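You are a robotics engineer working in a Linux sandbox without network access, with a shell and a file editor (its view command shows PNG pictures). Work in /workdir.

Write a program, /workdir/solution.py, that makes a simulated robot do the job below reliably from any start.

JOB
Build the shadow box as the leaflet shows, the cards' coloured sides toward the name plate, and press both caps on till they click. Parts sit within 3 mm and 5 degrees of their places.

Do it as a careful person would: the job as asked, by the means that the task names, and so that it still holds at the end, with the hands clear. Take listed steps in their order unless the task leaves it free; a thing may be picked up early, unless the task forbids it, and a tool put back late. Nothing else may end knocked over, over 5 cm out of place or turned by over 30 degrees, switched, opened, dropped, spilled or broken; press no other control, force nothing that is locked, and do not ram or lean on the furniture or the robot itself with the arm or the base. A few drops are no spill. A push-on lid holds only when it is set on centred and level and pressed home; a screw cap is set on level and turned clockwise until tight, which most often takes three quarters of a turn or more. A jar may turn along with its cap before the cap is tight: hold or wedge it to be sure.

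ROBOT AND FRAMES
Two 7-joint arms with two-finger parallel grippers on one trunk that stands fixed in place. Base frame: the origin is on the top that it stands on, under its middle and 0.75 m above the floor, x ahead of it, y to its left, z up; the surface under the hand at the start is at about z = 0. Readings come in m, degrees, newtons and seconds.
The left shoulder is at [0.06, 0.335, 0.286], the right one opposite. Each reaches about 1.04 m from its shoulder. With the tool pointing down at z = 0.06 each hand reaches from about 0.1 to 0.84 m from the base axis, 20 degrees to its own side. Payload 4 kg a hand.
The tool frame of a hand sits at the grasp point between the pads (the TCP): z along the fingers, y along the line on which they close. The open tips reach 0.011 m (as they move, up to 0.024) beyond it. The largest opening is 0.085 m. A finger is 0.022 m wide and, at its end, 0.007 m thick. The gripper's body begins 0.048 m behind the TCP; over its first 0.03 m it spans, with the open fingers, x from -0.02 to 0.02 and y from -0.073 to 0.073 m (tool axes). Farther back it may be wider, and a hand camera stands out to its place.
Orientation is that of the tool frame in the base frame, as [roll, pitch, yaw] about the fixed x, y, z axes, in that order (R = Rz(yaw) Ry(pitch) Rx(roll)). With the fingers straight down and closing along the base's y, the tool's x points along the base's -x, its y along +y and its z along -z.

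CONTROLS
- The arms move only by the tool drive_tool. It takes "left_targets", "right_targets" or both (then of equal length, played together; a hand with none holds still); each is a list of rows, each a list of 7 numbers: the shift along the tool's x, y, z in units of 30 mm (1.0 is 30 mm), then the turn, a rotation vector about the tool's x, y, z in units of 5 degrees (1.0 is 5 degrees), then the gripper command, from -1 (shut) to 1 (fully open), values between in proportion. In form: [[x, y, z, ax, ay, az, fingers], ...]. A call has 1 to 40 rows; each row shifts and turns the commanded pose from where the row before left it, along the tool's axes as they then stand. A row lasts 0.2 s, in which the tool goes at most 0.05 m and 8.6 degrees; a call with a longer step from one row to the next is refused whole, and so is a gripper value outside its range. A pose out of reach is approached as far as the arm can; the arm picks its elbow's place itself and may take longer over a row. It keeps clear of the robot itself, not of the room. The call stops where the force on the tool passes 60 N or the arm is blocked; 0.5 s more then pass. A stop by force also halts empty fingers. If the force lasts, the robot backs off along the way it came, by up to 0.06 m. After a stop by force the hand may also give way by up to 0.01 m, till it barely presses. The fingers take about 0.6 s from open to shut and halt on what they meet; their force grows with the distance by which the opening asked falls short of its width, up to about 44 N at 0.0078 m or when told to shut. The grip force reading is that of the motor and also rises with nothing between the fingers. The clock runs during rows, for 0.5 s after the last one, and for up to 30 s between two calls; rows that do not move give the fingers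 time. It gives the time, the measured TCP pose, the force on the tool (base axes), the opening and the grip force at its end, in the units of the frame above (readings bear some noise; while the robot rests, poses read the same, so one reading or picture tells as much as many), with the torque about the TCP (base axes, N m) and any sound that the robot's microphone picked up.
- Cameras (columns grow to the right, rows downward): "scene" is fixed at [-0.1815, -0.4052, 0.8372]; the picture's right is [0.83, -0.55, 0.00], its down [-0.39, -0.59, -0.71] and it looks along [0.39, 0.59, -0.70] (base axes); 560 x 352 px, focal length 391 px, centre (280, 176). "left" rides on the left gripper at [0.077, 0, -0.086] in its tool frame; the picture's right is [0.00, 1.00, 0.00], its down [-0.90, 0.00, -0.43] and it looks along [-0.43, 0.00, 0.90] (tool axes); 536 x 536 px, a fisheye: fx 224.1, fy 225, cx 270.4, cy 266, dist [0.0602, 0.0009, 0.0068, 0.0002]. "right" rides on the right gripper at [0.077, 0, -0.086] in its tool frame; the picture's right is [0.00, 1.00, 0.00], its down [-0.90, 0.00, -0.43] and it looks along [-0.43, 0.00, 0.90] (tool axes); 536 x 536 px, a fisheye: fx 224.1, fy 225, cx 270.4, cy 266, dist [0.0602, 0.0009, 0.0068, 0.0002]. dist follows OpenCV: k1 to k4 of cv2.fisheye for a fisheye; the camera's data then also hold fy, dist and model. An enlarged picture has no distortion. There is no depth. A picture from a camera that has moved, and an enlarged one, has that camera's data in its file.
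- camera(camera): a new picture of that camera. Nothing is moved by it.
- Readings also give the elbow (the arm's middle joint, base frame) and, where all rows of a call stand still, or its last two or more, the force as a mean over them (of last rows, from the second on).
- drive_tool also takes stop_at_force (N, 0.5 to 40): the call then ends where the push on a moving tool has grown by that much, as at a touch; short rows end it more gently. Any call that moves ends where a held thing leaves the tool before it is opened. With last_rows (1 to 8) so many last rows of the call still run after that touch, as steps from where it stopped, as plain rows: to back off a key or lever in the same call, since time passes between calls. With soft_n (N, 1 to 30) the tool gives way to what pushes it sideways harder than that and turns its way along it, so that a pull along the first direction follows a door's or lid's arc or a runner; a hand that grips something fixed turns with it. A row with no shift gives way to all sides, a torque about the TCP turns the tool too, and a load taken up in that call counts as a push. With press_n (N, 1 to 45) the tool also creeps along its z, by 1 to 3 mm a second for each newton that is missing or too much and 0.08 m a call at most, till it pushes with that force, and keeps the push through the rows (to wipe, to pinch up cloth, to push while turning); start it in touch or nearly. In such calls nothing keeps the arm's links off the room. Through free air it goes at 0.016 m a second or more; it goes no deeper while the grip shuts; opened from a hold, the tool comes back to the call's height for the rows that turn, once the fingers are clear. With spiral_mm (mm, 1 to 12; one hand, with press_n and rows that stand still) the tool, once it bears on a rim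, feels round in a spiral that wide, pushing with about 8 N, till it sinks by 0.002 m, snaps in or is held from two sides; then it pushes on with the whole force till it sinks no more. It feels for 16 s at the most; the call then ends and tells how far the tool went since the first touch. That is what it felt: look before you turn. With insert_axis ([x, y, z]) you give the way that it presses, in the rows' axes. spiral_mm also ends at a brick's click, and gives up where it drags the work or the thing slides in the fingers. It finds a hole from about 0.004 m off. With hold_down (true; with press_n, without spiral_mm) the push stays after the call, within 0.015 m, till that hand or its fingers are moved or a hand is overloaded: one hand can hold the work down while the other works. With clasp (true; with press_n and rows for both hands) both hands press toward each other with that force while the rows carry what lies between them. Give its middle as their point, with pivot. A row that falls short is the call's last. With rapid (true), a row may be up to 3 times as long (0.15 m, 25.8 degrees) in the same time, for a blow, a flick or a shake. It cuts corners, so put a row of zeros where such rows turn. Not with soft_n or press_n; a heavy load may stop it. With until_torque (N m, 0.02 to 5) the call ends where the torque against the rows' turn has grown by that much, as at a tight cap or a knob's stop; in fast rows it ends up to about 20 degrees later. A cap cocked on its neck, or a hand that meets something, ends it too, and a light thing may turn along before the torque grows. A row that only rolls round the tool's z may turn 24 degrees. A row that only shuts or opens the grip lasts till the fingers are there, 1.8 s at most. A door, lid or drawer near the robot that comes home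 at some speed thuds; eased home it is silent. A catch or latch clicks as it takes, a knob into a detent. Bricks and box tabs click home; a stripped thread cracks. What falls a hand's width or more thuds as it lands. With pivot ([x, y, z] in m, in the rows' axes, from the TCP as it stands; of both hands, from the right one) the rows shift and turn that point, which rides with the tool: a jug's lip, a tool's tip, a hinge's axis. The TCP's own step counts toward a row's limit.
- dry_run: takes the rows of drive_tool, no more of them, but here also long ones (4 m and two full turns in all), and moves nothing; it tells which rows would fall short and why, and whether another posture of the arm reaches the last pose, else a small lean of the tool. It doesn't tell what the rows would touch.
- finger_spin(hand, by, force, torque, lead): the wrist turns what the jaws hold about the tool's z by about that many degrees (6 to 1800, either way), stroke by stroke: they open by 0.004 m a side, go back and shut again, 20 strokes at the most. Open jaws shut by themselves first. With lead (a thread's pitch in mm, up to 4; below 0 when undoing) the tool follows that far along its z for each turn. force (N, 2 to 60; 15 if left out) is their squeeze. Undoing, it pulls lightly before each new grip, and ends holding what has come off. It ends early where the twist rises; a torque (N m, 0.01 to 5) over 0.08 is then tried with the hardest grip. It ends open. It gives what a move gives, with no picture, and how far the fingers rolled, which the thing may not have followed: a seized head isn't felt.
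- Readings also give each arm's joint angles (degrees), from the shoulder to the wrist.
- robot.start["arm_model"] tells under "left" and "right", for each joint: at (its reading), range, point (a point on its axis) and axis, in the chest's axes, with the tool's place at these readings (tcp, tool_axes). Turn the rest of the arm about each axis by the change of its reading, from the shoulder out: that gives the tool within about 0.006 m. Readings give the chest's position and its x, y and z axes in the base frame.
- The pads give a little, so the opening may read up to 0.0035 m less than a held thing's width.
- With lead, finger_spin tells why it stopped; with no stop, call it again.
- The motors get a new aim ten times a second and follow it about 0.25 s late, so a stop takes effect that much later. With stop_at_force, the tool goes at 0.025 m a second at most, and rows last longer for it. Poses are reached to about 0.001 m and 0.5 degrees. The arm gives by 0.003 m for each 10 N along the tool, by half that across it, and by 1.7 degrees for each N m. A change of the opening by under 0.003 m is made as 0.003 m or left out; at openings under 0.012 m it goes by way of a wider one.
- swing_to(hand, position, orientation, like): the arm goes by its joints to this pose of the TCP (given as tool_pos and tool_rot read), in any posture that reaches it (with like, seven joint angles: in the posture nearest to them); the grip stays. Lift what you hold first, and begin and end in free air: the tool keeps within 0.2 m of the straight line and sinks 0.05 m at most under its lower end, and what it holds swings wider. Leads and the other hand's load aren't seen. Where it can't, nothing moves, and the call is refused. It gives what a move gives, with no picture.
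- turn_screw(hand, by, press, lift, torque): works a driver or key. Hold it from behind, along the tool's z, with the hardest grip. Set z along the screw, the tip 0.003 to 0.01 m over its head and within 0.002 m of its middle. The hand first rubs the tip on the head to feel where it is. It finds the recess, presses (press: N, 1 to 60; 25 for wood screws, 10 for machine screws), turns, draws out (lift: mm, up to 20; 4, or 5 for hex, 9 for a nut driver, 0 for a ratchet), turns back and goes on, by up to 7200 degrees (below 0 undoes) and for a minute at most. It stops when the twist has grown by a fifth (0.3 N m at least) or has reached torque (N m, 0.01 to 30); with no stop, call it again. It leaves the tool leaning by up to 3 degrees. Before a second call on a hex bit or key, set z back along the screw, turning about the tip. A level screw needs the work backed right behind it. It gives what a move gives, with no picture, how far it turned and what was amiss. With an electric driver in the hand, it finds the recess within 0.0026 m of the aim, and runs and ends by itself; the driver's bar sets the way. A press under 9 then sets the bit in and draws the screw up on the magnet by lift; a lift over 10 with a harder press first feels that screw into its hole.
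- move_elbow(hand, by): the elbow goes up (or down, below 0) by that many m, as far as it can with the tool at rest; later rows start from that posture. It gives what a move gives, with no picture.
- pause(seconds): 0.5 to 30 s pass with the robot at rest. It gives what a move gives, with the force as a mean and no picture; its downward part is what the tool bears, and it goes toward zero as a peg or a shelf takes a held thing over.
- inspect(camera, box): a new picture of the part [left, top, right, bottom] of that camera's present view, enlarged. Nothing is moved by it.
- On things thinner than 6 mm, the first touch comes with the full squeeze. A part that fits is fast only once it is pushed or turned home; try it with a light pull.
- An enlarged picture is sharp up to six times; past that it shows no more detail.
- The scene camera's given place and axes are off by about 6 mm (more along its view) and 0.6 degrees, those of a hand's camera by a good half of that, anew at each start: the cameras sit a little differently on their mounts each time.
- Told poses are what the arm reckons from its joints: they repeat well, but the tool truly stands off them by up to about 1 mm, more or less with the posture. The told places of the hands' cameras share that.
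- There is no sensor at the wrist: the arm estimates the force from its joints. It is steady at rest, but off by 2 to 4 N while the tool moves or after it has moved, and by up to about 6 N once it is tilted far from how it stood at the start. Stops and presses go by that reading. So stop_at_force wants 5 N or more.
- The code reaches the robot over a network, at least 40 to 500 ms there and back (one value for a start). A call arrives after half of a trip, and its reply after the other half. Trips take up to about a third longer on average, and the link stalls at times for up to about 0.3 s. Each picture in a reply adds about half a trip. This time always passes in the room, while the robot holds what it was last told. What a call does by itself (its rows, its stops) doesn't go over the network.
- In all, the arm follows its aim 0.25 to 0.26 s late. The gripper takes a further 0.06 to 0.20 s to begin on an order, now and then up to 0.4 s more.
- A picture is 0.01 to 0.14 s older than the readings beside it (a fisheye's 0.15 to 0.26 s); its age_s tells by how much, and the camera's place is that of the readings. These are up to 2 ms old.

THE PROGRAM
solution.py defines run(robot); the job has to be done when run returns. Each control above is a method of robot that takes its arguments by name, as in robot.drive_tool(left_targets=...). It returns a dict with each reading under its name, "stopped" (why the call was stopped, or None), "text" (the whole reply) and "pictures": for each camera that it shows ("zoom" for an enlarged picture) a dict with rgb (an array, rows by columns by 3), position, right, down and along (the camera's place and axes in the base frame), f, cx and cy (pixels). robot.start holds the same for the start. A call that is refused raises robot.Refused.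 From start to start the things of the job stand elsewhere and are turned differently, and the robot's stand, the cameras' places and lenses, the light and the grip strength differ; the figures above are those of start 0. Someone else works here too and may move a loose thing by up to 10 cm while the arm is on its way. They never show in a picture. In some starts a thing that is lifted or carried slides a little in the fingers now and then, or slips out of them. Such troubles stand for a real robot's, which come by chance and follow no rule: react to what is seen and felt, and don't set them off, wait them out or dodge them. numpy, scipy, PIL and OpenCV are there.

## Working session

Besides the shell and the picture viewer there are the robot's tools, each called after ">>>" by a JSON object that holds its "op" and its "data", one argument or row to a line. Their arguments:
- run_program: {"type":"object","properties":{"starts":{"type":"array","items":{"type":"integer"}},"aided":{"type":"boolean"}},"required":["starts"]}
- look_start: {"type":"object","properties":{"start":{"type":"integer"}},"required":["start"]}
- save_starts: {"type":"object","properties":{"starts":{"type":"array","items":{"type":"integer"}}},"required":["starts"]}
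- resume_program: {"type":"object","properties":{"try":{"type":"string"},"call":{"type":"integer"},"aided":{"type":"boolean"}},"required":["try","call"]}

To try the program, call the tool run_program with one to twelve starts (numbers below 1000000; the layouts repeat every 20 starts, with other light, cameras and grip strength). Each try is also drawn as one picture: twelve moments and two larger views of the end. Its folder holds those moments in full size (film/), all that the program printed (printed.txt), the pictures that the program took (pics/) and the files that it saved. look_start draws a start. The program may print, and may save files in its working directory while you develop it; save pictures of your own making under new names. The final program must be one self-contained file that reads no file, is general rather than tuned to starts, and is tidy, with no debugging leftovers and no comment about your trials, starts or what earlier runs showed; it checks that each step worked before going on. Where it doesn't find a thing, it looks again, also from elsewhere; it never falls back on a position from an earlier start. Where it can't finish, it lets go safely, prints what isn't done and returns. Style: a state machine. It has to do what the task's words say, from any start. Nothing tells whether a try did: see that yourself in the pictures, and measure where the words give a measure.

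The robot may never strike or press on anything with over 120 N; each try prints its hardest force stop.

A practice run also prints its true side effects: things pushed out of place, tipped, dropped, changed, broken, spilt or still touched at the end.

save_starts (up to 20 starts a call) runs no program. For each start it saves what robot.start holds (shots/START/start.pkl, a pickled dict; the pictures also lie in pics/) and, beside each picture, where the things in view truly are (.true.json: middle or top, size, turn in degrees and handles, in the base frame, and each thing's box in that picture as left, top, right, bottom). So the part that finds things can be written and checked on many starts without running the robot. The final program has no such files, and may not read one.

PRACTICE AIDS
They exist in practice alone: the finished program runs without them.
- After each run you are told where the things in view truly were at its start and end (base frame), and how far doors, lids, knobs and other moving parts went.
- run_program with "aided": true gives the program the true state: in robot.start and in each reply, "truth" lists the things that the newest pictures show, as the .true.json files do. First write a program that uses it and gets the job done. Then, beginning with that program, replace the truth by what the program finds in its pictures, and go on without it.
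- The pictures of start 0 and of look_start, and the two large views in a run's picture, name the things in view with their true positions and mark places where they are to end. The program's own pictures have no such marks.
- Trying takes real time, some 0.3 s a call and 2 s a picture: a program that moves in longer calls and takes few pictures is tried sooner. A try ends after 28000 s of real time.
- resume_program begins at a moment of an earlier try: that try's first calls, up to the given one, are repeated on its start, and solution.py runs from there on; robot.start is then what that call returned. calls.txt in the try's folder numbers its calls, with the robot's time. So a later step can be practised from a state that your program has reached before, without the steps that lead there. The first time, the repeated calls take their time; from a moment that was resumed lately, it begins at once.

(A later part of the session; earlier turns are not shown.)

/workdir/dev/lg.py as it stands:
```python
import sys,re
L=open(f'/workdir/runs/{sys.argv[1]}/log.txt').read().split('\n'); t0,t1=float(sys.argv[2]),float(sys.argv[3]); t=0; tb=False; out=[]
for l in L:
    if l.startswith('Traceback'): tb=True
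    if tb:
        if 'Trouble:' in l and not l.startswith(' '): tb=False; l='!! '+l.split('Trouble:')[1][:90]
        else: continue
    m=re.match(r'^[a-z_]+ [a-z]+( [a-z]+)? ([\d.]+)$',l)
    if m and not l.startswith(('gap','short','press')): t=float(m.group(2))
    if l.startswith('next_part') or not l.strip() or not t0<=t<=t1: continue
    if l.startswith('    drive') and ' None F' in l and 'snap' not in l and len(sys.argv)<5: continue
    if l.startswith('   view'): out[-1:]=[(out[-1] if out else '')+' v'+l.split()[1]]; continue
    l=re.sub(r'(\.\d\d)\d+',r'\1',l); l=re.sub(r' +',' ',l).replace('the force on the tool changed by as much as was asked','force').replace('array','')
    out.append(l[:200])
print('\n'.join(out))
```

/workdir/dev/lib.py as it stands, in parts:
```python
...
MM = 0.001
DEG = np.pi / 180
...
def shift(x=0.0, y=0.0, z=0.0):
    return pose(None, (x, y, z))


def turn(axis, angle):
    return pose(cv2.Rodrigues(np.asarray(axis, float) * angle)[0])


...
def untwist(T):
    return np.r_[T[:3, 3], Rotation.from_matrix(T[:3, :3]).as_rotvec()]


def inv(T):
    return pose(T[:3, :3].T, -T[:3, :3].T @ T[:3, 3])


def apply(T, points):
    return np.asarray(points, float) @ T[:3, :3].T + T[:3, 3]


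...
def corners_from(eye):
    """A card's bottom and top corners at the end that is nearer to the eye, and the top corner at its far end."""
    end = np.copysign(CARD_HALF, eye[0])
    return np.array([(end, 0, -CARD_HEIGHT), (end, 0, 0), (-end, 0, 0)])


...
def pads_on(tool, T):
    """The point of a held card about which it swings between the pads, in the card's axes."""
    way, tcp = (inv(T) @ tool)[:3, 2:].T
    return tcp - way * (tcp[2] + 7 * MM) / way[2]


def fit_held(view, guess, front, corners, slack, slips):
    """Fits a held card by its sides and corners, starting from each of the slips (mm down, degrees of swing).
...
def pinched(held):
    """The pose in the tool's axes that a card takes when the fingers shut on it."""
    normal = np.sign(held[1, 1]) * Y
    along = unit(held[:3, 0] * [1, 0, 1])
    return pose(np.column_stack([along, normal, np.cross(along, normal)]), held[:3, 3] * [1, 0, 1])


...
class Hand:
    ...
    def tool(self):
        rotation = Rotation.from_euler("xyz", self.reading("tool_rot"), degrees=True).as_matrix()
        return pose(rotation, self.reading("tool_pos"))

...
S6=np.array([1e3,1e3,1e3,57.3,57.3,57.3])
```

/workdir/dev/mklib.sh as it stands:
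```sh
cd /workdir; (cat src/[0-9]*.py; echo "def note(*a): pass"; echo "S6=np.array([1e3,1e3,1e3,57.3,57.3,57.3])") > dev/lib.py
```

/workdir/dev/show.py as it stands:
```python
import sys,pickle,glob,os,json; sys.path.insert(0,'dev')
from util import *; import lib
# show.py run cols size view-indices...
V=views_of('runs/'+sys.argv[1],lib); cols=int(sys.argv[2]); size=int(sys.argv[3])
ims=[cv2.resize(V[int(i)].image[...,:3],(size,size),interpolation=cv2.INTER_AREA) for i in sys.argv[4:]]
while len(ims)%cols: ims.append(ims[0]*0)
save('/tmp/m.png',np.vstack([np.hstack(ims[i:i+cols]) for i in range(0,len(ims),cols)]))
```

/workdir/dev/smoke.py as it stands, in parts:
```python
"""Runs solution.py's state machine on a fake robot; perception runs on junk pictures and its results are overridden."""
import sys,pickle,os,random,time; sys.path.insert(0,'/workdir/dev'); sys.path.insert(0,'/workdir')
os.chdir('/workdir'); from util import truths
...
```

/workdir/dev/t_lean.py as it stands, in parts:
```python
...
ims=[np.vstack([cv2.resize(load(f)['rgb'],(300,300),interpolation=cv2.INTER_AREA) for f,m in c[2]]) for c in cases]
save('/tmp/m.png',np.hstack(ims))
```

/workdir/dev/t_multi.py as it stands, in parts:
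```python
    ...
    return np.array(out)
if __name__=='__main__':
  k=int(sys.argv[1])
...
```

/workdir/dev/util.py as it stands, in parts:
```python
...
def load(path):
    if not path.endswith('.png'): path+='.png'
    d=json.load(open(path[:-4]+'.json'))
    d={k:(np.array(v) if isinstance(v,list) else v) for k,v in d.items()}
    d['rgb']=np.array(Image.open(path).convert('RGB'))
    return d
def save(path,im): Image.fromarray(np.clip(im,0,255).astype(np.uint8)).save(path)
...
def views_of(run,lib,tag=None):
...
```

>>> {"op": "run_program", "data": {
  "starts": [2,3,4,5,9,10,11,12,14,18],
  "aided": true
}}

```text
start 2: the program ran to its end; ended at 343 s after 236 calls; force stops 0; side effects: none; picture: runs/024_start2/film.png
truly, at the start (base frame, m): shadow box frame middle [0.217, 0.053, 0.071], turned -104.0 degrees; blue sky card middle [0.381, 0.331, 0.063], turned -80.0 degrees; pink ridge card middle [0.239, 0.306, 0.063], turned -80.0 degrees; orange ridge card middle [0.31, 0.318, 0.063], turned -80.0 degrees; red ridge card middle [0.168, 0.294, 0.063], turned -80.0 degrees; purple ridge card middle [0.346, 0.324, 0.063], turned -80.0 degrees; teal ridge card middle [0.204, 0.3, 0.063], turned -80.0 degrees; gold window card middle [0.275, 0.312, 0.063], turned -80.0 degrees; frosted roof middle [0.311, -0.267, 0.028], turned 69.0 degrees; gold pin cap middle [0.221, -0.117, 0.018], turned -156.0 degrees; gold pin cap middle [0.201, -0.159, 0.018], turned -165.0 degrees; shadow box leaflet middle [0.548, 0.082, 0.133], turned -90.0 degrees; teal t-shirt middle [0.275, 0.581, 0.032], its own corners (two of the hem, then the upper outer ends) [[0.354, 0.585, 0.001], [0.282, 0.577, 0.001], [0.226, 0.679, 0.001], [0.33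, 0.504, 0.001]], the middle of its top edge [0.191, 0.604, 0.005], 20% lying open; card stand middle [0.275, 0.312, 0.015], turned -80.0 degrees
truly, at the end (base frame, m): shadow box frame middle [0.217, 0.053, 0.071], turned -104.0 degrees; blue sky card middle [0.284, 0.036, 0.071], turned -104.0 degrees; pink ridge card middle [0.264, 0.041, 0.071], turned -104.0 degrees; orange ridge card middle [0.158, 0.056, 0.018], turned -17.0 degrees; red ridge card middle [0.228, 0.049, 0.074], turned -104.0 degrees; purple ridge card middle [0.346, 0.324, 0.063], turned -80.0 degrees; teal ridge card middle [0.204, 0.3, 0.063], turned -80.0 degrees; gold window card middle [0.275, 0.312, 0.063], turned -80.0 degrees; frosted roof middle [0.311, -0.267, 0.028], turned 69.0 degrees; teal t-shirt middle [0.275, 0.581, 0.032], its own corners (two of the hem, then the upper outer ends) [[0.354, 0.585, 0.001], [0.282, 0.577, 0.001], [0.226, 0.679, 0.001], [0.33, 0.504, 0.001]], the middle of its top edge [0.191, 0.604, 0.005], 20% lying open; shadow box leaflet middle [0.548, 0.082, 0.133], turned -90.0 degrees; card stand middle [0.275, 0.312, 0.015], turned -80.0 degrees
DROP orange row 5 at [0.26 0.09] {'centre': [0.158, 0.056, 0.018], 'yaw': -17.0, 'tilt': 90, 'foot_top_z': [0.016, 0.019]}
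red card: it sits awry
red card: it sits awry
Not fitted: red card, purple card, teal card, gold card, roof, first cap, second cap

start 3: the program ran to its end; ended at 333 s after 209 calls; force stops 0; side effects: none; picture: runs/024_start3/film.png
truly, at the start (base frame, m): shadow box frame middle [0.237, 0.045, 0.071], turned -57.0 degrees; blue sky card middle [0.385, 0.318, 0.063], turned -83.0 degrees; pink ridge card middle [0.243, 0.3, 0.063], turned -83.0 degrees; orange ridge card middle [0.314, 0.309, 0.063], turned -83.0 degrees; red ridge card middle [0.171, 0.291, 0.063], turned -83.0 degrees; purple ridge card middle [0.35, 0.314, 0.063], turned -83.0 degrees; teal ridge card middle [0.207, 0.295, 0.063], turned -83.0 degrees; gold window card middle [0.278, 0.304, 0.063], turned -83.0 degrees; frosted roof middle [0.323, -0.273, 0.028], turned 103.0 degrees; gold pin cap middle [0.185, -0.28, 0.018], turned -177.0 degrees; gold pin cap middle [0.183, -0.326, 0.018], turned -135.0 degrees; shadow box leaflet middle [0.531, 0.106, 0.133], turned -89.0 degrees; card stand middle [0.278, 0.304, 0.015], turned -83.0 degrees; teal t-shirt middle [0.275, 0.581, 0.032], its own corners (two of the hem, then the upper outer ends) [[0.354, 0.585, 0.001], [0.282, 0.577, 0.001], [0.226, 0.679, 0.001], [0.33, 0.504, 0.001]], the middle of its top edge [0.191, 0.604, 0.005], 20% lying open; roof board middle [0.264, -0.266, 0.008], turned -90.0 degrees
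truly, at the end (base frame, m): shadow box frame middle [0.238, 0.045, 0.071], turned -57.0 degrees; blue sky card middle [0.294, 0.082, 0.071], turned -57.0 degrees; pink ridge card middle [0.279, 0.072, 0.071], turned -57.0 degrees; orange ridge card middle [0.278, 0.049, 0.093], turned -147.0 degrees; red ridge card middle [0.247, 0.05, 0.075], turned -57.0 degrees; purple ridge card middle [0.35, 0.313, 0.063], turned -83.0 degrees; teal ridge card middle [0.207, 0.295, 0.063], turned -83.0 degrees; gold window card middle [0.278, 0.304, 0.063], turned -83.0 degrees; frosted roof middle [0.323, -0.273, 0.028], turned 103.0 degrees; gold pin cap middle [0.185, -0.28, 0.018], turned -177.0 degrees; gold pin cap middle [0.183, -0.326, 0.018], turned -135.0 degrees; teal t-shirt middle [0.275, 0.581, 0.032], its own corners (two of the hem, then the upper outer ends) [[0.354, 0.585, 0.001], [0.282, 0.577, 0.001], [0.226, 0.679, 0.001], [0.33, 0.504, 0.001]], the middle of its top edge [0.191, 0.604, 0.005], 20% lying open; shadow box leaflet middle [0.531, 0.106, 0.133], turned -89.0 degrees; card stand middle [0.278, 0.304, 0.015], turned -83.0 degrees
DROP orange row 5 at [0.24 0.1 ] {'centre': [0.266, 0.036, 0.096], 'yaw': -68.0, 'tilt': 90, 'foot_top_z': [0.016, 0.176]}
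red card: it catches on the mouth of its slot
red card: it sits awry
Not fitted: red card, purple card, teal card, gold card, roof, first cap, second cap

start 4: the program ran to its end; ended at 537 s after 322 calls; force stops 0; side effects: none; picture: runs/024_start4/film.png
truly, at the start (base frame, m): shadow box frame middle [0.195, -0.021, 0.071], turned -145.0 degrees; blue sky card middle [0.436, 0.27, 0.063], turned -84.0 degrees; pink ridge card middle [0.293, 0.255, 0.063], turned -84.0 degrees; orange ridge card middle [0.365, 0.263, 0.063], turned -84.0 degrees; red ridge card middle [0.221, 0.248, 0.063], turned -84.0 degrees; purple ridge card middle [0.401, 0.266, 0.063], turned -84.0 degrees; teal ridge card middle [0.257, 0.252, 0.063], turned -84.0 degrees; gold window card middle [0.329, 0.259, 0.063], turned -84.0 degrees; frosted roof middle [0.368, -0.281, 0.028], turned -96.0 degrees; gold pin cap middle [0.26, -0.24, 0.018], turned -96.0 degrees; gold pin cap middle [0.263, -0.336, 0.018], turned -1.0 degrees; shadow box leaflet middle [0.599, -0.029, 0.133], turned -89.0 degrees; card stand middle [0.329, 0.259, 0.015], turned -84.0 degrees; roof board middle [0.343, -0.279, 0.008], turned -96.0 degrees
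truly, at the end (base frame, m): shadow box frame middle [0.195, -0.02, 0.071], turned -145.0 degrees; blue sky card middle [0.234, -0.075, 0.071], turned -145.0 degrees; pink ridge card middle [0.224, -0.06, 0.071], turned -145.0 degrees; orange ridge card middle [0.213, -0.044, 0.071], turned -145.0 degrees; red ridge card middle [0.133, 0.064, 0.014], turned -129.0 degrees; purple ridge card middle [0.19, -0.014, 0.071], turned -145.0 degrees; teal ridge card middle [0.179, 0.002, 0.071], turned -145.0 degrees; gold window card middle [0.19, 0.173, 0.02], turned -112.0 degrees; frosted roof middle [0.368, -0.281, 0.028], turned -96.0 degrees; gold pin cap middle [0.26, -0.24, 0.018], turned -96.0 degrees; gold pin cap middle [0.263, -0.336, 0.018], turned -1.0 degrees; card stand middle [0.329, 0.259, 0.015], turned -84.0 degrees; shadow box leaflet middle [0.599, -0.029, 0.133], turned -89.0 degrees; teal t-shirt middle [0.325, 0.531, 0.032], its own corners (two of the hem, then the upper outer ends) [[0.404, 0.535, 0.001], [0.332, 0.527, 0.001], [0.276, 0.629, 0.001], [0.38, 0.454, 0.001]], the middle of its top edge [0.241, 0.554, 0.005], 20% lying open
DROP red row 5 at [ 0.17 -0.02] {'centre': [0.133, 0.063, 0.014], 'yaw': -129.0, 'tilt': 99, 'foot_top_z': [0.0, 0.028]}
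gold card: the left hand was stopped: stopped in row 3 (left hand): the held thing left the tool; the commanded pose is now the measured one
DROP gold row 4 at [0.23 0.12] {'centre': [0.19, 0.173, 0.02], 'yaw': -112.0, 'tilt': 107, 'foot_top_z': [0.0, 0.041]}

start 5: the program ran to its end; ended at 541 s after 301 calls; force stops 0; side effects: none; picture: runs/024_start5/film.png
truly, at the start (base frame, m): shadow box frame middle [0.199, -0.059, 0.071], turned 170.0 degrees; blue sky card middle [0.382, 0.196, 0.063], turned -94.0 degrees; pink ridge card middle [0.238, 0.206, 0.063], turned -94.0 degrees; orange ridge card middle [0.31, 0.201, 0.063], turned -94.0 degrees; red ridge card middle [0.167, 0.211, 0.063], turned -94.0 degrees; purple ridge card middle [0.346, 0.198, 0.063], turned -94.0 degrees; teal ridge card middle [0.202, 0.208, 0.063], turned -94.0 degrees; gold window card middle [0.274, 0.203, 0.063], turned -94.0 degrees; frosted roof middle [0.318, -0.321, 0.028], turned -102.0 degrees; gold pin cap middle [0.217, -0.238, 0.018], turned 178.0 degrees; gold pin cap middle [0.214, -0.332, 0.018], turned -117.0 degrees; shadow box leaflet middle [0.542, -0.045, 0.133], turned -92.0 degrees; roof board middle [0.294, -0.316, 0.008], turned -102.0 degrees; card stand middle [0.274, 0.203, 0.015], turned -94.0 degrees
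truly, at the end (base frame, m): shadow box frame middle [0.199, -0.059, 0.071], turned 170.0 degrees; blue sky card middle [0.187, -0.126, 0.071], turned 170.0 degrees; pink ridge card middle [0.19, -0.108, 0.071], turned 170.0 degrees; orange ridge card middle [0.291, 0.071, 0.058], turned -130.0 degrees; red ridge card middle [0.197, -0.071, 0.071], turned 170.0 degrees; purple ridge card middle [0.201, -0.051, 0.071], turned 170.0 degrees; teal ridge card middle [0.135, 0.11, 0.024], turned -50.0 degrees; gold window card middle [0.277, 0.203, 0.063], turned -94.0 degrees; frosted roof middle [0.318, -0.321, 0.028], turned -102.0 degrees; gold pin cap middle [0.217, -0.238, 0.018], turned 178.0 degrees; gold pin cap middle [0.214, -0.332, 0.018], turned -117.0 degrees; shadow box leaflet middle [0.542, -0.045, 0.133], turned -92.0 degrees; card stand middle [0.277, 0.203, 0.015], turned -94.0 degrees; teal t-shirt middle [0.275, 0.481, 0.032], its own corners (two of the hem, then the upper outer ends) [[0.354, 0.485, 0.001], [0.282, 0.477, 0.001], [0.226, 0.579, 0.001], [0.33, 0.404, 0.001]], the middle of its top edge [0.191, 0.504, 0.005], 20% lying open
blue card: it catches on the mouth of its slot
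DROP orange row 3 at [0.29 0.08] {'centre': [0.286, 0.075, 0.06], 'yaw': -129.0, 'tilt': 11, 'foot_top_z': [0.0, 0.12]}
purple card: the right hand was stopped: stopped in row 3 (right hand): the held thing left the tool; the commanded pose is now the measured one
DROP teal row 4 at [0.23 0.09] {'centre': [0.135, 0.11, 0.024], 'yaw': -50.0, 'tilt': 103, 'foot_top_z': [0.0, 0.048]}

start 9: the program ran to its end; ended at 320 s after 221 calls; force stops 0; side effects: none; picture: runs/024_start9/film.png
truly, at the start (base frame, m): shadow box frame middle [0.213, 0.045, 0.071], turned 4.0 degrees; blue sky card middle [0.385, 0.287, 0.063], turned -96.0 degrees; pink ridge card middle [0.242, 0.302, 0.063], turned -96.0 degrees; orange ridge card middle [0.314, 0.294, 0.063], turned -96.0 degrees; red ridge card middle [0.171, 0.309, 0.063], turned -96.0 degrees; purple ridge card middle [0.35, 0.291, 0.063], turned -96.0 degrees; teal ridge card middle [0.206, 0.306, 0.063], turned -96.0 degrees; gold window card middle [0.278, 0.298, 0.063], turned -96.0 degrees; frosted roof middle [0.335, -0.313, 0.027], turned 15.0 degrees; gold pin cap middle [0.278, -0.153, 0.018], turned 167.0 degrees; gold pin cap middle [0.267, -0.205, 0.018], turned -67.0 degrees; shadow box leaflet middle [0.537, 0.039, 0.133], turned -88.0 degrees; card stand middle [0.278, 0.298, 0.015], turned -96.0 degrees; teal t-shirt middle [0.275, 0.581, 0.032], its own corners (two of the hem, then the upper outer ends) [[0.354, 0.585, 0.001], [0.282, 0.577, 0.001], [0.226, 0.679, 0.001], [0.33, 0.504, 0.001]], the middle of its top edge [0.191, 0.604, 0.005], 20% lying open; roof board middle [0.254, -0.253, 0.008], turned -84.0 degrees
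truly, at the end (base frame, m): shadow box frame middle [0.213, 0.045, 0.071], turned 4.0 degrees; blue sky card middle [0.208, 0.113, 0.071], turned 4.0 degrees; pink ridge card middle [0.251, 0.199, 0.076], turned -115.0 degrees; orange ridge card middle [0.211, 0.076, 0.071], turned 4.0 degrees; red ridge card middle [0.213, 0.057, 0.071], turned 4.0 degrees; purple ridge card middle [0.269, 0.213, 0.116], turned -44.0 degrees; teal ridge card middle [0.205, 0.305, 0.063], turned -96.0 degrees; gold window card middle [0.28, 0.299, 0.063], turned -96.0 degrees; frosted roof middle [0.335, -0.313, 0.027], turned 15.0 degrees; gold pin cap middle [0.278, -0.153, 0.018], turned 167.0 degrees; gold pin cap middle [0.267, -0.205, 0.018], turned -67.0 degrees; card stand middle [0.278, 0.298, 0.015], turned -96.0 degrees; shadow box leaflet middle [0.537, 0.039, 0.133], turned -88.0 degrees; teal t-shirt middle [0.275, 0.581, 0.032], its own corners (two of the hem, then the upper outer ends) [[0.354, 0.585, 0.001], [0.282, 0.577, 0.001], [0.226, 0.679, 0.001], [0.33, 0.504, 0.001]], the middle of its top edge [0.191, 0.604, 0.005], 20% lying open
DROP pink row 3 at [0.22 0.23] {'centre': [0.262, 0.195, 0.08], 'yaw': -126.0, 'tilt': 79, 'foot_top_z': [-0.002, 0.161]}
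DROP purple row 4 at [0.28 0.2 ] {'centre': [0.269, 0.213, 0.116], 'yaw': -44.0, 'tilt': 33, 'foot_top_z': [0.06, 0.173]}

start 10: the program ran to its end; ended at 305 s after 197 calls; force stops 0; side effects: none; picture: runs/024_start10/film.png
truly, at the start (base frame, m): shadow box frame middle [0.253, 0.025, 0.071], turned 85.0 degrees; blue sky card middle [0.381, 0.253, 0.063], turned -101.0 degrees; pink ridge card middle [0.24, 0.28, 0.063], turned -101.0 degrees; orange ridge card middle [0.31, 0.267, 0.063], turned -101.0 degrees; red ridge card middle [0.169, 0.294, 0.063], turned -101.0 degrees; purple ridge card middle [0.346, 0.26, 0.063], turned -101.0 degrees; teal ridge card middle [0.204, 0.287, 0.063], turned -101.0 degrees; gold window card middle [0.275, 0.274, 0.063], turned -101.0 degrees; frosted roof middle [0.313, -0.259, 0.028], turned -105.0 degrees; gold pin cap middle [0.212, -0.202, 0.018], turned -105.0 degrees; gold pin cap middle [0.197, -0.26, 0.018], turned -105.0 degrees; shadow box leaflet middle [0.55, 0.048, 0.133], turned -90.0 degrees; card stand middle [0.275, 0.274, 0.015], turned -101.0 degrees; teal t-shirt middle [0.275, 0.581, 0.032], its own corners (two of the hem, then the upper outer ends) [[0.354, 0.585, 0.001], [0.282, 0.577, 0.001], [0.226, 0.679, 0.001], [0.33, 0.504, 0.001]], the middle of its top edge [0.191, 0.604, 0.005], 20% lying open; roof board middle [0.289, -0.253, 0.008], turned -105.0 degrees
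truly, at the end (base frame, m): shadow box frame middle [0.252, 0.025, 0.071], turned 84.0 degrees; blue sky card middle [0.391, 0.242, 0.069], turned -152.0 degrees; pink ridge card middle [0.203, 0.029, 0.071], turned 84.0 degrees; orange ridge card middle [0.223, 0.027, 0.071], turned 84.0 degrees; red ridge card middle [0.234, 0.229, 0.054], turned -100.0 degrees; purple ridge card middle [0.344, 0.26, 0.063], turned -101.0 degrees; teal ridge card middle [0.204, 0.287, 0.063], turned -101.0 degrees; gold window card middle [0.277, 0.273, 0.063], turned -101.0 degrees; frosted roof middle [0.313, -0.259, 0.028], turned -105.0 degrees; gold pin cap middle [0.212, -0.202, 0.018], turned -105.0 degrees; gold pin cap middle [0.197, -0.26, 0.018], turned -105.0 degrees; card stand middle [0.275, 0.274, 0.015], turned -101.0 degrees; teal t-shirt middle [0.275, 0.581, 0.032], its own corners (two of the hem, then the upper outer ends) [[0.354, 0.585, 0.001], [0.282, 0.577, 0.001], [0.226, 0.679, 0.001], [0.33, 0.504, 0.001]], the middle of its top edge [0.191, 0.604, 0.005], 20% lying open; shadow box leaflet middle [0.55, 0.048, 0.133], turned -90.0 degrees
DROP blue row 2 at [0.34 0.22] {'centre': [0.391, 0.242, 0.069], 'yaw': -152.0, 'tilt': 71, 'foot_top_z': [-0.002, 0.139]}
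DROP red row 4 at [0.22 0.22] {'centre': [0.234, 0.229, 0.054], 'yaw': -100.0, 'tilt': 34, 'foot_top_z': [0.008, 0.101]}

start 11: the program ran to its end; ended at 365 s after 256 calls; force stops 0; side effects: none; picture: runs/024_start11/film.png
truly, at the start (base frame, m): shadow box frame middle [0.242, 0.058, 0.071], turned -162.0 degrees; blue sky card middle [0.384, 0.3, 0.063], turned -98.0 degrees; pink ridge card middle [0.242, 0.319, 0.063], turned -98.0 degrees; orange ridge card middle [0.313, 0.309, 0.063], turned -98.0 degrees; red ridge card middle [0.17, 0.328, 0.063], turned -98.0 degrees; purple ridge card middle [0.349, 0.304, 0.063], turned -98.0 degrees; teal ridge card middle [0.206, 0.323, 0.063], turned -98.0 degrees; gold window card middle [0.277, 0.314, 0.063], turned -98.0 degrees; frosted roof middle [0.305, -0.208, 0.028], turned -86.0 degrees; gold pin cap middle [0.197, -0.137, 0.018], turned -74.0 degrees; gold pin cap middle [0.213, -0.306, 0.018], turned 166.0 degrees; shadow box leaflet middle [0.542, 0.04, 0.133], turned -88.0 degrees; roof board middle [0.28, -0.21, 0.008], turned -86.0 degrees; teal t-shirt middle [0.275, 0.581, 0.032], its own corners (two of the hem, then the upper outer ends) [[0.354, 0.585, 0.001], [0.282, 0.577, 0.001], [0.226, 0.679, 0.001], [0.33, 0.504, 0.001]], the middle of its top edge [0.191, 0.604, 0.005], 20% lying open; card stand middle [0.277, 0.314, 0.015], turned -98.0 degrees
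truly, at the end (base frame, m): shadow box frame middle [0.242, 0.058, 0.071], turned -162.0 degrees; blue sky card middle [0.262, -0.007, 0.071], turned -162.0 degrees; pink ridge card middle [0.257, 0.011, 0.071], turned -162.0 degrees; orange ridge card middle [0.295, 0.264, 0.063], turned -108.0 degrees; red ridge card middle [0.245, 0.048, 0.071], turned -162.0 degrees; purple ridge card middle [0.24, 0.066, 0.071], turned -162.0 degrees; teal ridge card middle [0.219, 0.199, 0.053], turned -108.0 degrees; gold window card middle [0.278, 0.314, 0.063], turned -97.0 degrees; frosted roof middle [0.305, -0.208, 0.028], turned -86.0 degrees; gold pin cap middle [0.197, -0.137, 0.018], turned -74.0 degrees; gold pin cap middle [0.213, -0.306, 0.018], turned 166.0 degrees; card stand middle [0.277, 0.314, 0.015], turned -97.0 degrees; shadow box leaflet middle [0.542, 0.04, 0.133], turned -88.0 degrees; teal t-shirt middle [0.275, 0.581, 0.032], its own corners (two of the hem, then the upper outer ends) [[0.354, 0.585, 0.001], [0.282, 0.577, 0.001], [0.226, 0.679, 0.001], [0.33, 0.504, 0.001]], the middle of its top edge [0.191, 0.604, 0.005], 20% lying open
DROP orange row 1 at [0.28 0.23] {'centre': [0.296, 0.264, 0.063], 'yaw': -108.0, 'tilt': 0, 'foot_top_z': [0.008, 0.118]}
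DROP teal row 4 at [0.19 0.19] {'centre': [0.219, 0.199, 0.053], 'yaw': -108.0, 'tilt': 33, 'foot_top_z': [0.0, 0.107]}

start 12: the program ran to its end; ended at 340 s after 198 calls; force stops 0; side effects: none; picture: runs/024_start12/film.png
truly, at the start (base frame, m): shadow box frame middle [0.199, 0.053, 0.071], turned -90.0 degrees; blue sky card middle [0.385, 0.311, 0.063], turned -91.0 degrees; pink ridge card middle [0.241, 0.315, 0.063], turned -91.0 degrees; orange ridge card middle [0.313, 0.313, 0.063], turned -91.0 degrees; red ridge card middle [0.169, 0.317, 0.063], turned -91.0 degrees; purple ridge card middle [0.349, 0.312, 0.063], turned -91.0 degrees; teal ridge card middle [0.205, 0.316, 0.063], turned -91.0 degrees; gold window card middle [0.277, 0.314, 0.063], turned -91.0 degrees; frosted roof middle [0.302, -0.163, 0.028], turned 93.0 degrees; gold pin cap middle [0.246, -0.309, 0.018], turned -76.0 degrees; gold pin cap middle [0.175, -0.332, 0.01], turned -17.0 degrees; shadow box leaflet middle [0.536, 0.019, 0.133], turned -92.0 degrees; card stand middle [0.277, 0.314, 0.015], turned -91.0 degrees; roof board middle [0.253, -0.204, 0.008], turned -86.0 degrees
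truly, at the end (base frame, m): shadow box frame middle [0.199, 0.053, 0.071], turned -90.0 degrees; blue sky card middle [0.393, 0.274, 0.052], turned -91.0 degrees; pink ridge card middle [0.248, 0.053, 0.071], turned -90.0 degrees; orange ridge card middle [0.229, 0.053, 0.071], turned -90.0 degrees; red ridge card middle [0.189, 0.22, 0.106], turned -98.0 degrees; purple ridge card middle [0.349, 0.312, 0.063], turned -91.0 degrees; teal ridge card middle [0.205, 0.316, 0.063], turned -91.0 degrees; gold window card middle [0.277, 0.314, 0.063], turned -91.0 degrees; frosted roof middle [0.302, -0.163, 0.028], turned 93.0 degrees; gold pin cap middle [0.246, -0.309, 0.018], turned -76.0 degrees; gold pin cap middle [0.175, -0.332, 0.01], turned -17.0 degrees; shadow box leaflet middle [0.536, 0.019, 0.133], turned -92.0 degrees; teal t-shirt middle [0.275, 0.581, 0.032], its own corners (two of the hem, then the upper outer ends) [[0.354, 0.585, 0.001], [0.282, 0.577, 0.001], [0.226, 0.679, 0.001], [0.33, 0.504, 0.001]], the middle of its top edge [0.191, 0.604, 0.005], 20% lying open; card stand middle [0.277, 0.314, 0.015], turned -91.0 degrees; roof board middle [0.253, -0.204, 0.008], turned -86.0 degrees
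DROP blue row 1 at [0.35 0.23] {'centre': [0.393, 0.274, 0.052], 'yaw': -91.0, 'tilt': 41, 'foot_top_z': [0.009, 0.094]}
DROP red row 3 at [0.2  0.13] {'centre': [0.189, 0.22, 0.106], 'yaw': -98.0, 'tilt': 67, 'foot_top_z': [0.011, 0.201]}

start 14: the program ran to its end; ended at 432 s after 289 calls; force stops 0; side effects: none; picture: runs/024_start14/film.png
truly, at the start (base frame, m): shadow box frame middle [0.276, 0.068, 0.071], turned 77.0 degrees; blue sky card middle [0.486, 0.285, 0.063], turned -90.0 degrees; pink ridge card middle [0.342, 0.285, 0.063], turned -90.0 degrees; orange ridge card middle [0.414, 0.285, 0.063], turned -90.0 degrees; red ridge card middle [0.27, 0.285, 0.063], turned -90.0 degrees; purple ridge card middle [0.45, 0.285, 0.063], turned -90.0 degrees; teal ridge card middle [0.306, 0.285, 0.063], turned -90.0 degrees; gold window card middle [0.378, 0.285, 0.063], turned -90.0 degrees; frosted roof middle [0.418, -0.174, 0.028], turned 74.0 degrees; gold pin cap middle [0.293, -0.161, 0.018], turned -175.0 degrees; gold pin cap middle [0.316, -0.332, 0.01], turned -166.0 degrees; teal t-shirt middle [0.375, 0.581, 0.032], its own corners (two of the hem, then the upper outer ends) [[0.454, 0.585, 0.001], [0.382, 0.577, 0.001], [0.326, 0.679, 0.001], [0.43, 0.504, 0.001]], the middle of its top edge [0.291, 0.604, 0.005], 20% lying open; card stand middle [0.378, 0.285, 0.015], turned -90.0 degrees; roof board middle [0.368, -0.215, 0.008], turned -90.0 degrees; shadow box leaflet middle [0.651, 0.114, 0.133], turned -90.0 degrees
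truly, at the end (base frame, m): shadow box frame middle [0.275, 0.068, 0.071], turned 77.0 degrees; blue sky card middle [0.21, 0.084, 0.071], turned 77.0 degrees; pink ridge card middle [0.227, 0.08, 0.071], turned 77.0 degrees; orange ridge card middle [0.246, 0.075, 0.071], turned 77.0 degrees; red ridge card middle [0.2, 0.265, 0.018], turned -77.0 degrees; purple ridge card middle [0.283, 0.067, 0.071], turned 77.0 degrees; teal ridge card middle [0.302, 0.063, 0.071], turned 77.0 degrees; gold window card middle [0.404, 0.247, 0.024], turned -77.0 degrees; frosted roof middle [0.418, -0.174, 0.028], turned 74.0 degrees; gold pin cap middle [0.293, -0.161, 0.018], turned -175.0 degrees; gold pin cap middle [0.316, -0.332, 0.01], turned -166.0 degrees; card stand middle [0.377, 0.285, 0.015], turned -90.0 degrees; shadow box leaflet middle [0.651, 0.114, 0.133], turned -90.0 degrees
DROP red row 1 at [0.27 0.25] {'centre': [0.201, 0.265, 0.018], 'yaw': -76.0, 'tilt': 103, 'foot_top_z': [0.0, 0.035]}
DROP gold row 4 at [0.34 0.22] {'centre': [0.404, 0.247, 0.024], 'yaw': -77.0, 'tilt': 77, 'foot_top_z': [0.006, 0.041]}

start 18: the program ran to its end; ended at 396 s after 261 calls; force stops 0; side effects: none; picture: runs/024_start18/film.png
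truly, at the start (base frame, m): shadow box frame middle [0.178, 0.145, 0.071], turned -108.0 degrees; blue sky card middle [0.385, 0.434, 0.063], turned -82.0 degrees; pink ridge card middle [0.243, 0.415, 0.063], turned -82.0 degrees; orange ridge card middle [0.314, 0.425, 0.063], turned -82.0 degrees; red ridge card middle [0.171, 0.405, 0.063], turned -82.0 degrees; purple ridge card middle [0.35, 0.429, 0.063], turned -82.0 degrees; teal ridge card middle [0.207, 0.41, 0.063], turned -82.0 degrees; gold window card middle [0.278, 0.42, 0.063], turned -82.0 degrees; frosted roof middle [0.296, -0.13, 0.028], turned -88.0 degrees; gold pin cap middle [0.18, -0.091, 0.018], turned -51.0 degrees; gold pin cap middle [0.189, -0.138, 0.018], turned 172.0 degrees; shadow box leaflet middle [0.536, 0.135, 0.133], turned -92.0 degrees; card stand middle [0.278, 0.42, 0.015], turned -82.0 degrees; teal t-shirt middle [0.275, 0.681, 0.032], its own corners (two of the hem, then the upper outer ends) [[0.354, 0.685, 0.001], [0.282, 0.677, 0.001], [0.225, 0.779, 0.001], [0.329, 0.604, 0.001]], the middle of its top edge [0.191, 0.704, 0.005], 20% lying open; roof board middle [0.271, -0.131, 0.008], turned -88.0 degrees
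truly, at the end (base frame, m): shadow box frame middle [0.178, 0.145, 0.071], turned -107.0 degrees; blue sky card middle [0.243, 0.125, 0.071], turned -107.0 degrees; pink ridge card middle [0.225, 0.129, 0.071], turned -107.0 degrees; orange ridge card middle [0.207, 0.135, 0.071], turned -107.0 degrees; red ridge card middle [0.285, 0.371, 0.065], turned -81.0 degrees; purple ridge card middle [0.171, 0.147, 0.071], turned -107.0 degrees; teal ridge card middle [0.201, 0.41, 0.063], turned -82.0 degrees; gold window card middle [0.277, 0.421, 0.063], turned -82.0 degrees; frosted roof middle [0.296, -0.13, 0.028], turned -88.0 degrees; gold pin cap middle [0.18, -0.091, 0.018], turned -51.0 degrees; gold pin cap middle [0.189, -0.138, 0.018], turned 172.0 degrees; card stand middle [0.278, 0.421, 0.015], turned -82.0 degrees; teal t-shirt middle [0.275, 0.681, 0.032], its own corners (two of the hem, then the upper outer ends) [[0.354, 0.685, 0.001], [0.282, 0.677, 0.001], [0.225, 0.779, 0.001], [0.329, 0.604, 0.001]], the middle of its top edge [0.191, 0.704, 0.005], 20% lying open
DROP red row 2 at [0.24 0.3 ] {'centre': [0.284, 0.367, 0.065], 'yaw': -86.0, 'tilt': 90, 'foot_top_z': [0.0, 0.129]}
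teal card: it doesn't show in the fingers
teal card: it doesn't show in the fingers
Not fitted: teal card, gold card, roof, first cap, second cap
```

```bash
cd /workdir; sh dev/mklib.sh; python dev/lg.py 024_start18 330 400 | cut -c1-160 | tail -22; cat > dev/falls.py <<'E'
import sys,pickle,glob; sys.path.insert(0,'/workdir/dev')
from util import *; import lib
def falls(pat='024',L=lib):
    out=[]
    for run in sorted(glob.glob(f'/workdir/runs/{pat}*'),key=lambda r:(r[:17],int(r.split('start')[1]))):
        try: F=pickle.load(open(run+'/falls.pkl','rb'))
        except Exception: continue
        V=views_of(run,L)
        for f in F: f['run']=run.split('/')[-1]; f['V']=[V[i] for i in f['views']]; out.append(f)
    return out
if __name__=='__main__':
    ims=[]
    for i,f in enumerate(falls(sys.argv[1])):
        im=cv2.resize(f['V'][1].image[...,:3],(330,330),interpolation=cv2.INTER_AREA).astype(np.uint8).copy()
        cv2.putText(im,f"{i} {f['run'][9:]} {f['name']}",(4,16),0,0.55,(255,0,0),2); ims.append(im)
    while len(ims)%6: ims.append(ims[0]*0)
    save('/tmp/m.png',np.vstack([np.hstack(ims[i:i+6]) for i in range(0,len(ims),6)]))
E
python dev/falls.py 024
```

```text
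let_go purple card 338.4
check_seat purple card 342.9 v44
card read [ 0. -0.24 0. 0. 0. 0.11] [5. 5. 5. 5. 0.31 5. 5.95]
card seen [-0. -0.24 0.44 -0. 0. 0.11] [ True]
reach teal card 344.0
 make_plans 6 [('left', ([-14.24, -0. , 0.64, -15.69, -0. , 179.33]), -25, 0.08, 0.04, np.float64(0.03))]
pick teal card 355.6 v45
card read [ 0. -0.33 0. 0. 0. -0.01] [5.48 5. 5. 5. 5. 1. 6. ]
card seen [-1.45 -0.33 0.13 -0. -0.07 -0.01] [ True True]
gap 0.00
carry teal card 366.6
line_up teal card 369.6 v46
frame [-0.44 -0.24 0. 0. 0. 0.04] 0.89 v47
card held [ -0.07 -0.67 -2.85 -0.18 -12.97 -0.05] 0.47 bottom [ 24.74 -0.96 -15.15]
!! it doesn't show in the fingers
draw_back teal card 372.2
carry teal card 374.3
line_up teal card 375.7 v48
frame [-0.15 0.01 0. 0. 0. -0.01] 0.90 v49
card held [ -0.18 -0.37 -11.31 0.89 -10.2 0.16] 0.48 bottom [ 19.12 1.15 -21.45]
!! it doesn't show in the fingers
 drive left {'stop_at_force': 7} stopped in row 8 (left hand): force; the c F [-0.4 0.6 -0.3] gap 0.00 err [ -3.08 0.25 -20.38 -0.02 0. -0.1 ] 
```

View /tmp/m.png

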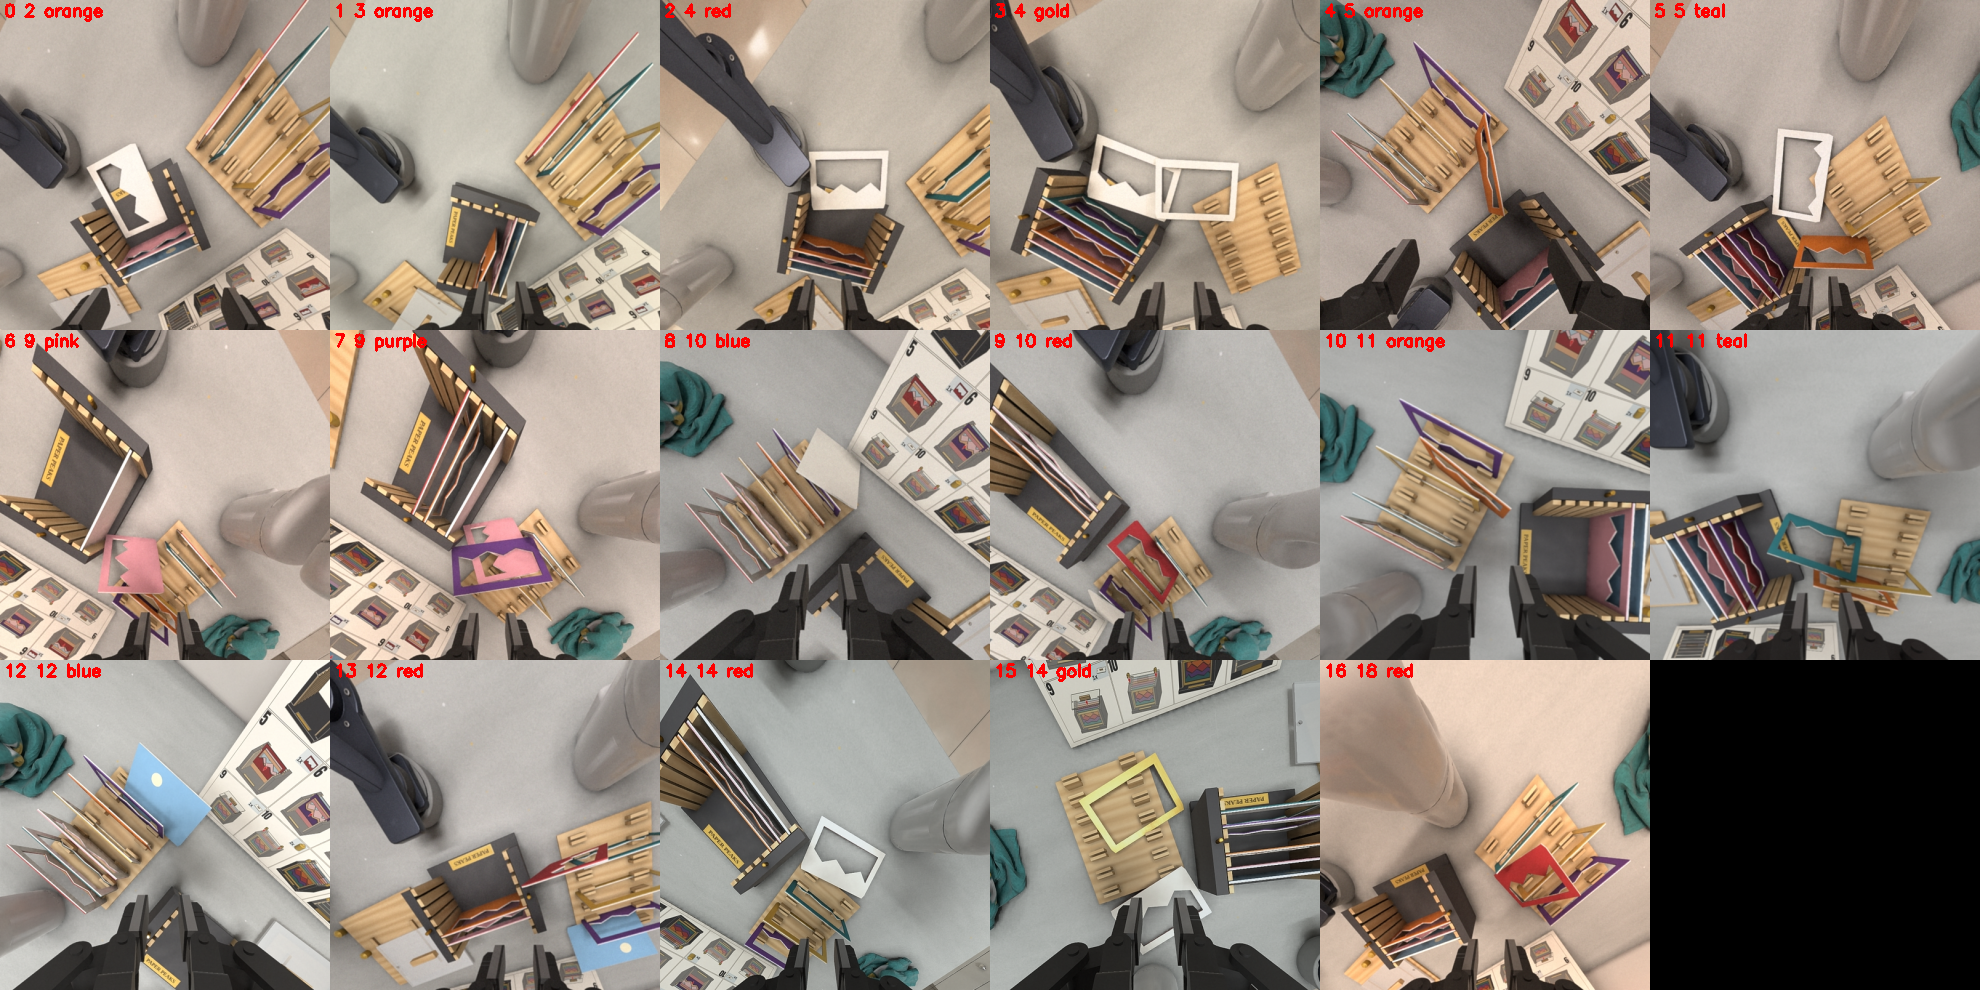

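```bash
cd /workdir && python dev/show.py 024_start18 4 450 45 46 47 49
```

```text
(no output)
```

View /tmp/m.png

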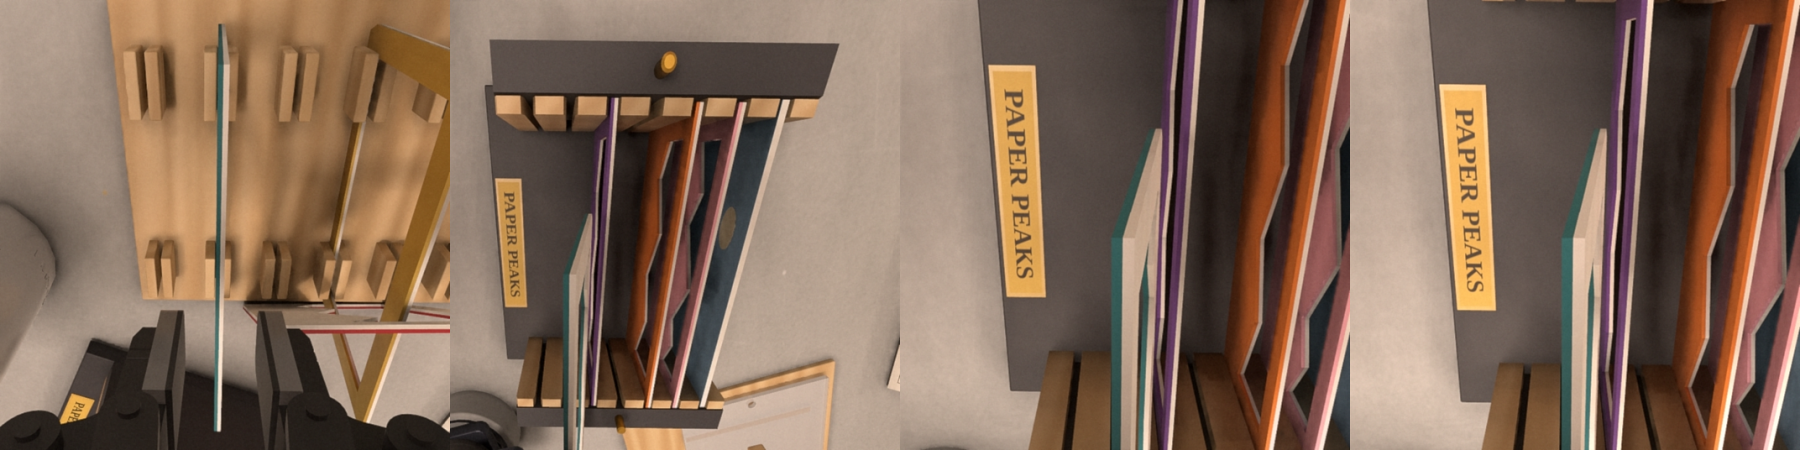

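```bash
cd /workdir && grep -n "^gap" runs/024_start18/log.txt; grep -A8 "^pick teal" runs/024_start18/log.txt | cut -c1-200; python - <<'E'
import sys,pickle; sys.path.insert(0,'dev')
from util import *; import lib; from lib import *
np.set_printoptions(suppress=True,linewidth=200,precision=2)
V=views_of('runs/024_start18',lib)
for i in (43,47,49):
    v=V[i]; p=v.meta['job']['part']; print(i,v.meta['by'],v.gap,p['colour'],untwist(v.tool)*S6, untwist(p['grasped'])*S6)
    g=v.tool@pinched(p['grasped']); print(' eye',apply(inv(g),v.eye)*1e3)
    corners=corners_from(apply(inv(g),v.eye))[:2]
    best=[]
    for roll in np.arange(-6,6.1,1):
      for yaw in (-2,-1,0,1,2):
        P=pads_on(v.tool,g); G=g@shift(*P)@turn(X,roll*DEG)@turn(Z,yaw*DEG)@shift(*-P)
        T,share=fit_held(v,G,0.0,corners,(0.5*MM,5*MM,4*DEG),[(0,0)])
        best.append((share,roll,yaw,untwist(shift(*-P)@inv(g)@T@shift(*P))*S6))
    for b in sorted(best,key=lambda b:-b[0])[:3]: print('   ',b)
E
```

```text
56:gap 0.0027
83:gap 0.0027
110:gap 0.0027
137:gap 0.0027
150:gap 0.0027
177:gap 0.0027
pick teal card 355.6
   view 45 left
card read [ 0.   -0.33  0.    0.    0.   -0.01] [5.48 5.   5.   5.   5.   1.   6.  ]
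card seen [-1.45 -0.33  0.13 -0.   -0.07 -0.01] [ True  True]
    drive left {'stop_at_force': 8} None F [1.6 0.8 0.5] gap 0.0219 err [ 0.22  0.17  0.35 -0.2   0.07 -0.01] 
gap 0.0027
carry teal card 366.6
line_up teal card 369.6
   view 46 left
43 ['measure', 'seen_lowered'] 0.0027 purple [ 162.7   119.3   223.    106.64 -144.9     0.31] [ -28.28   -0.06    1.33 -179.81   -0.04    0.46]
 eye [103.01   1.93  85.9 ]
    (np.float64(0.8715083798882681), np.float64(-1.0), 2, array([-0.  , -0.26,  0.31, -0.29,  0.27,  0.5 ]))
    (np.float64(0.8659217877094972), np.float64(-1.0), 0, array([-0.02,  0.12,  0.34, -0.26,  0.25,  0.06]))
    (np.float64(0.8659217877094972), np.float64(0.0), 0, array([-0.02,  0.11,  0.35, -0.26,  0.25,  0.07]))
47 ['measure', 'seen_in'] 0.0033 teal [143.7  123.2  271.3  139.66 103.17 -12.01] [ -14.51   -0.29    3.18    0.04 -169.88   -0.3 ]
 eye [-102.95   -1.93   71.28]
    (np.float64(0.6211180124223602), np.float64(4.0), 2, array([-0.17,  0.35, -4.59,  4.63, -0.6 ,  1.77]))
    (np.float64(0.6158536585365854), np.float64(6.0), 1, array([-0.35,  1.15, -6.41,  5.45,  1.93,  1.06]))
    (np.float64(0.6086956521739131), np.float64(4.0), 1, array([-0.17,  0.28, -4.58,  4.63, -0.6 ,  1.71]))
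49 ['measure', 'seen_in'] 0.0033 teal [146.   129.6  271.8  139.66 103.17 -12.01] [ -14.51   -0.29    3.18    0.04 -169.88   -0.3 ]
 eye [-102.95   -1.93   71.28]
    (np.float64(0.8271604938271605), np.float64(4.0), 2, array([-0.24, -0.95, -5.55,  4.61,  2.06,  0.42]))
    (np.float64(0.823170731707317), np.float64(3.0), 1, array([-0.27, -0.95, -6.35,  4.63,  2.03,  0.38]))
    (np.float64(0.8209876543209876), np.float64(3.0), 2, array([-0.23, -0.76, -5.54,  4.55,  2.03,  0.54]))
```

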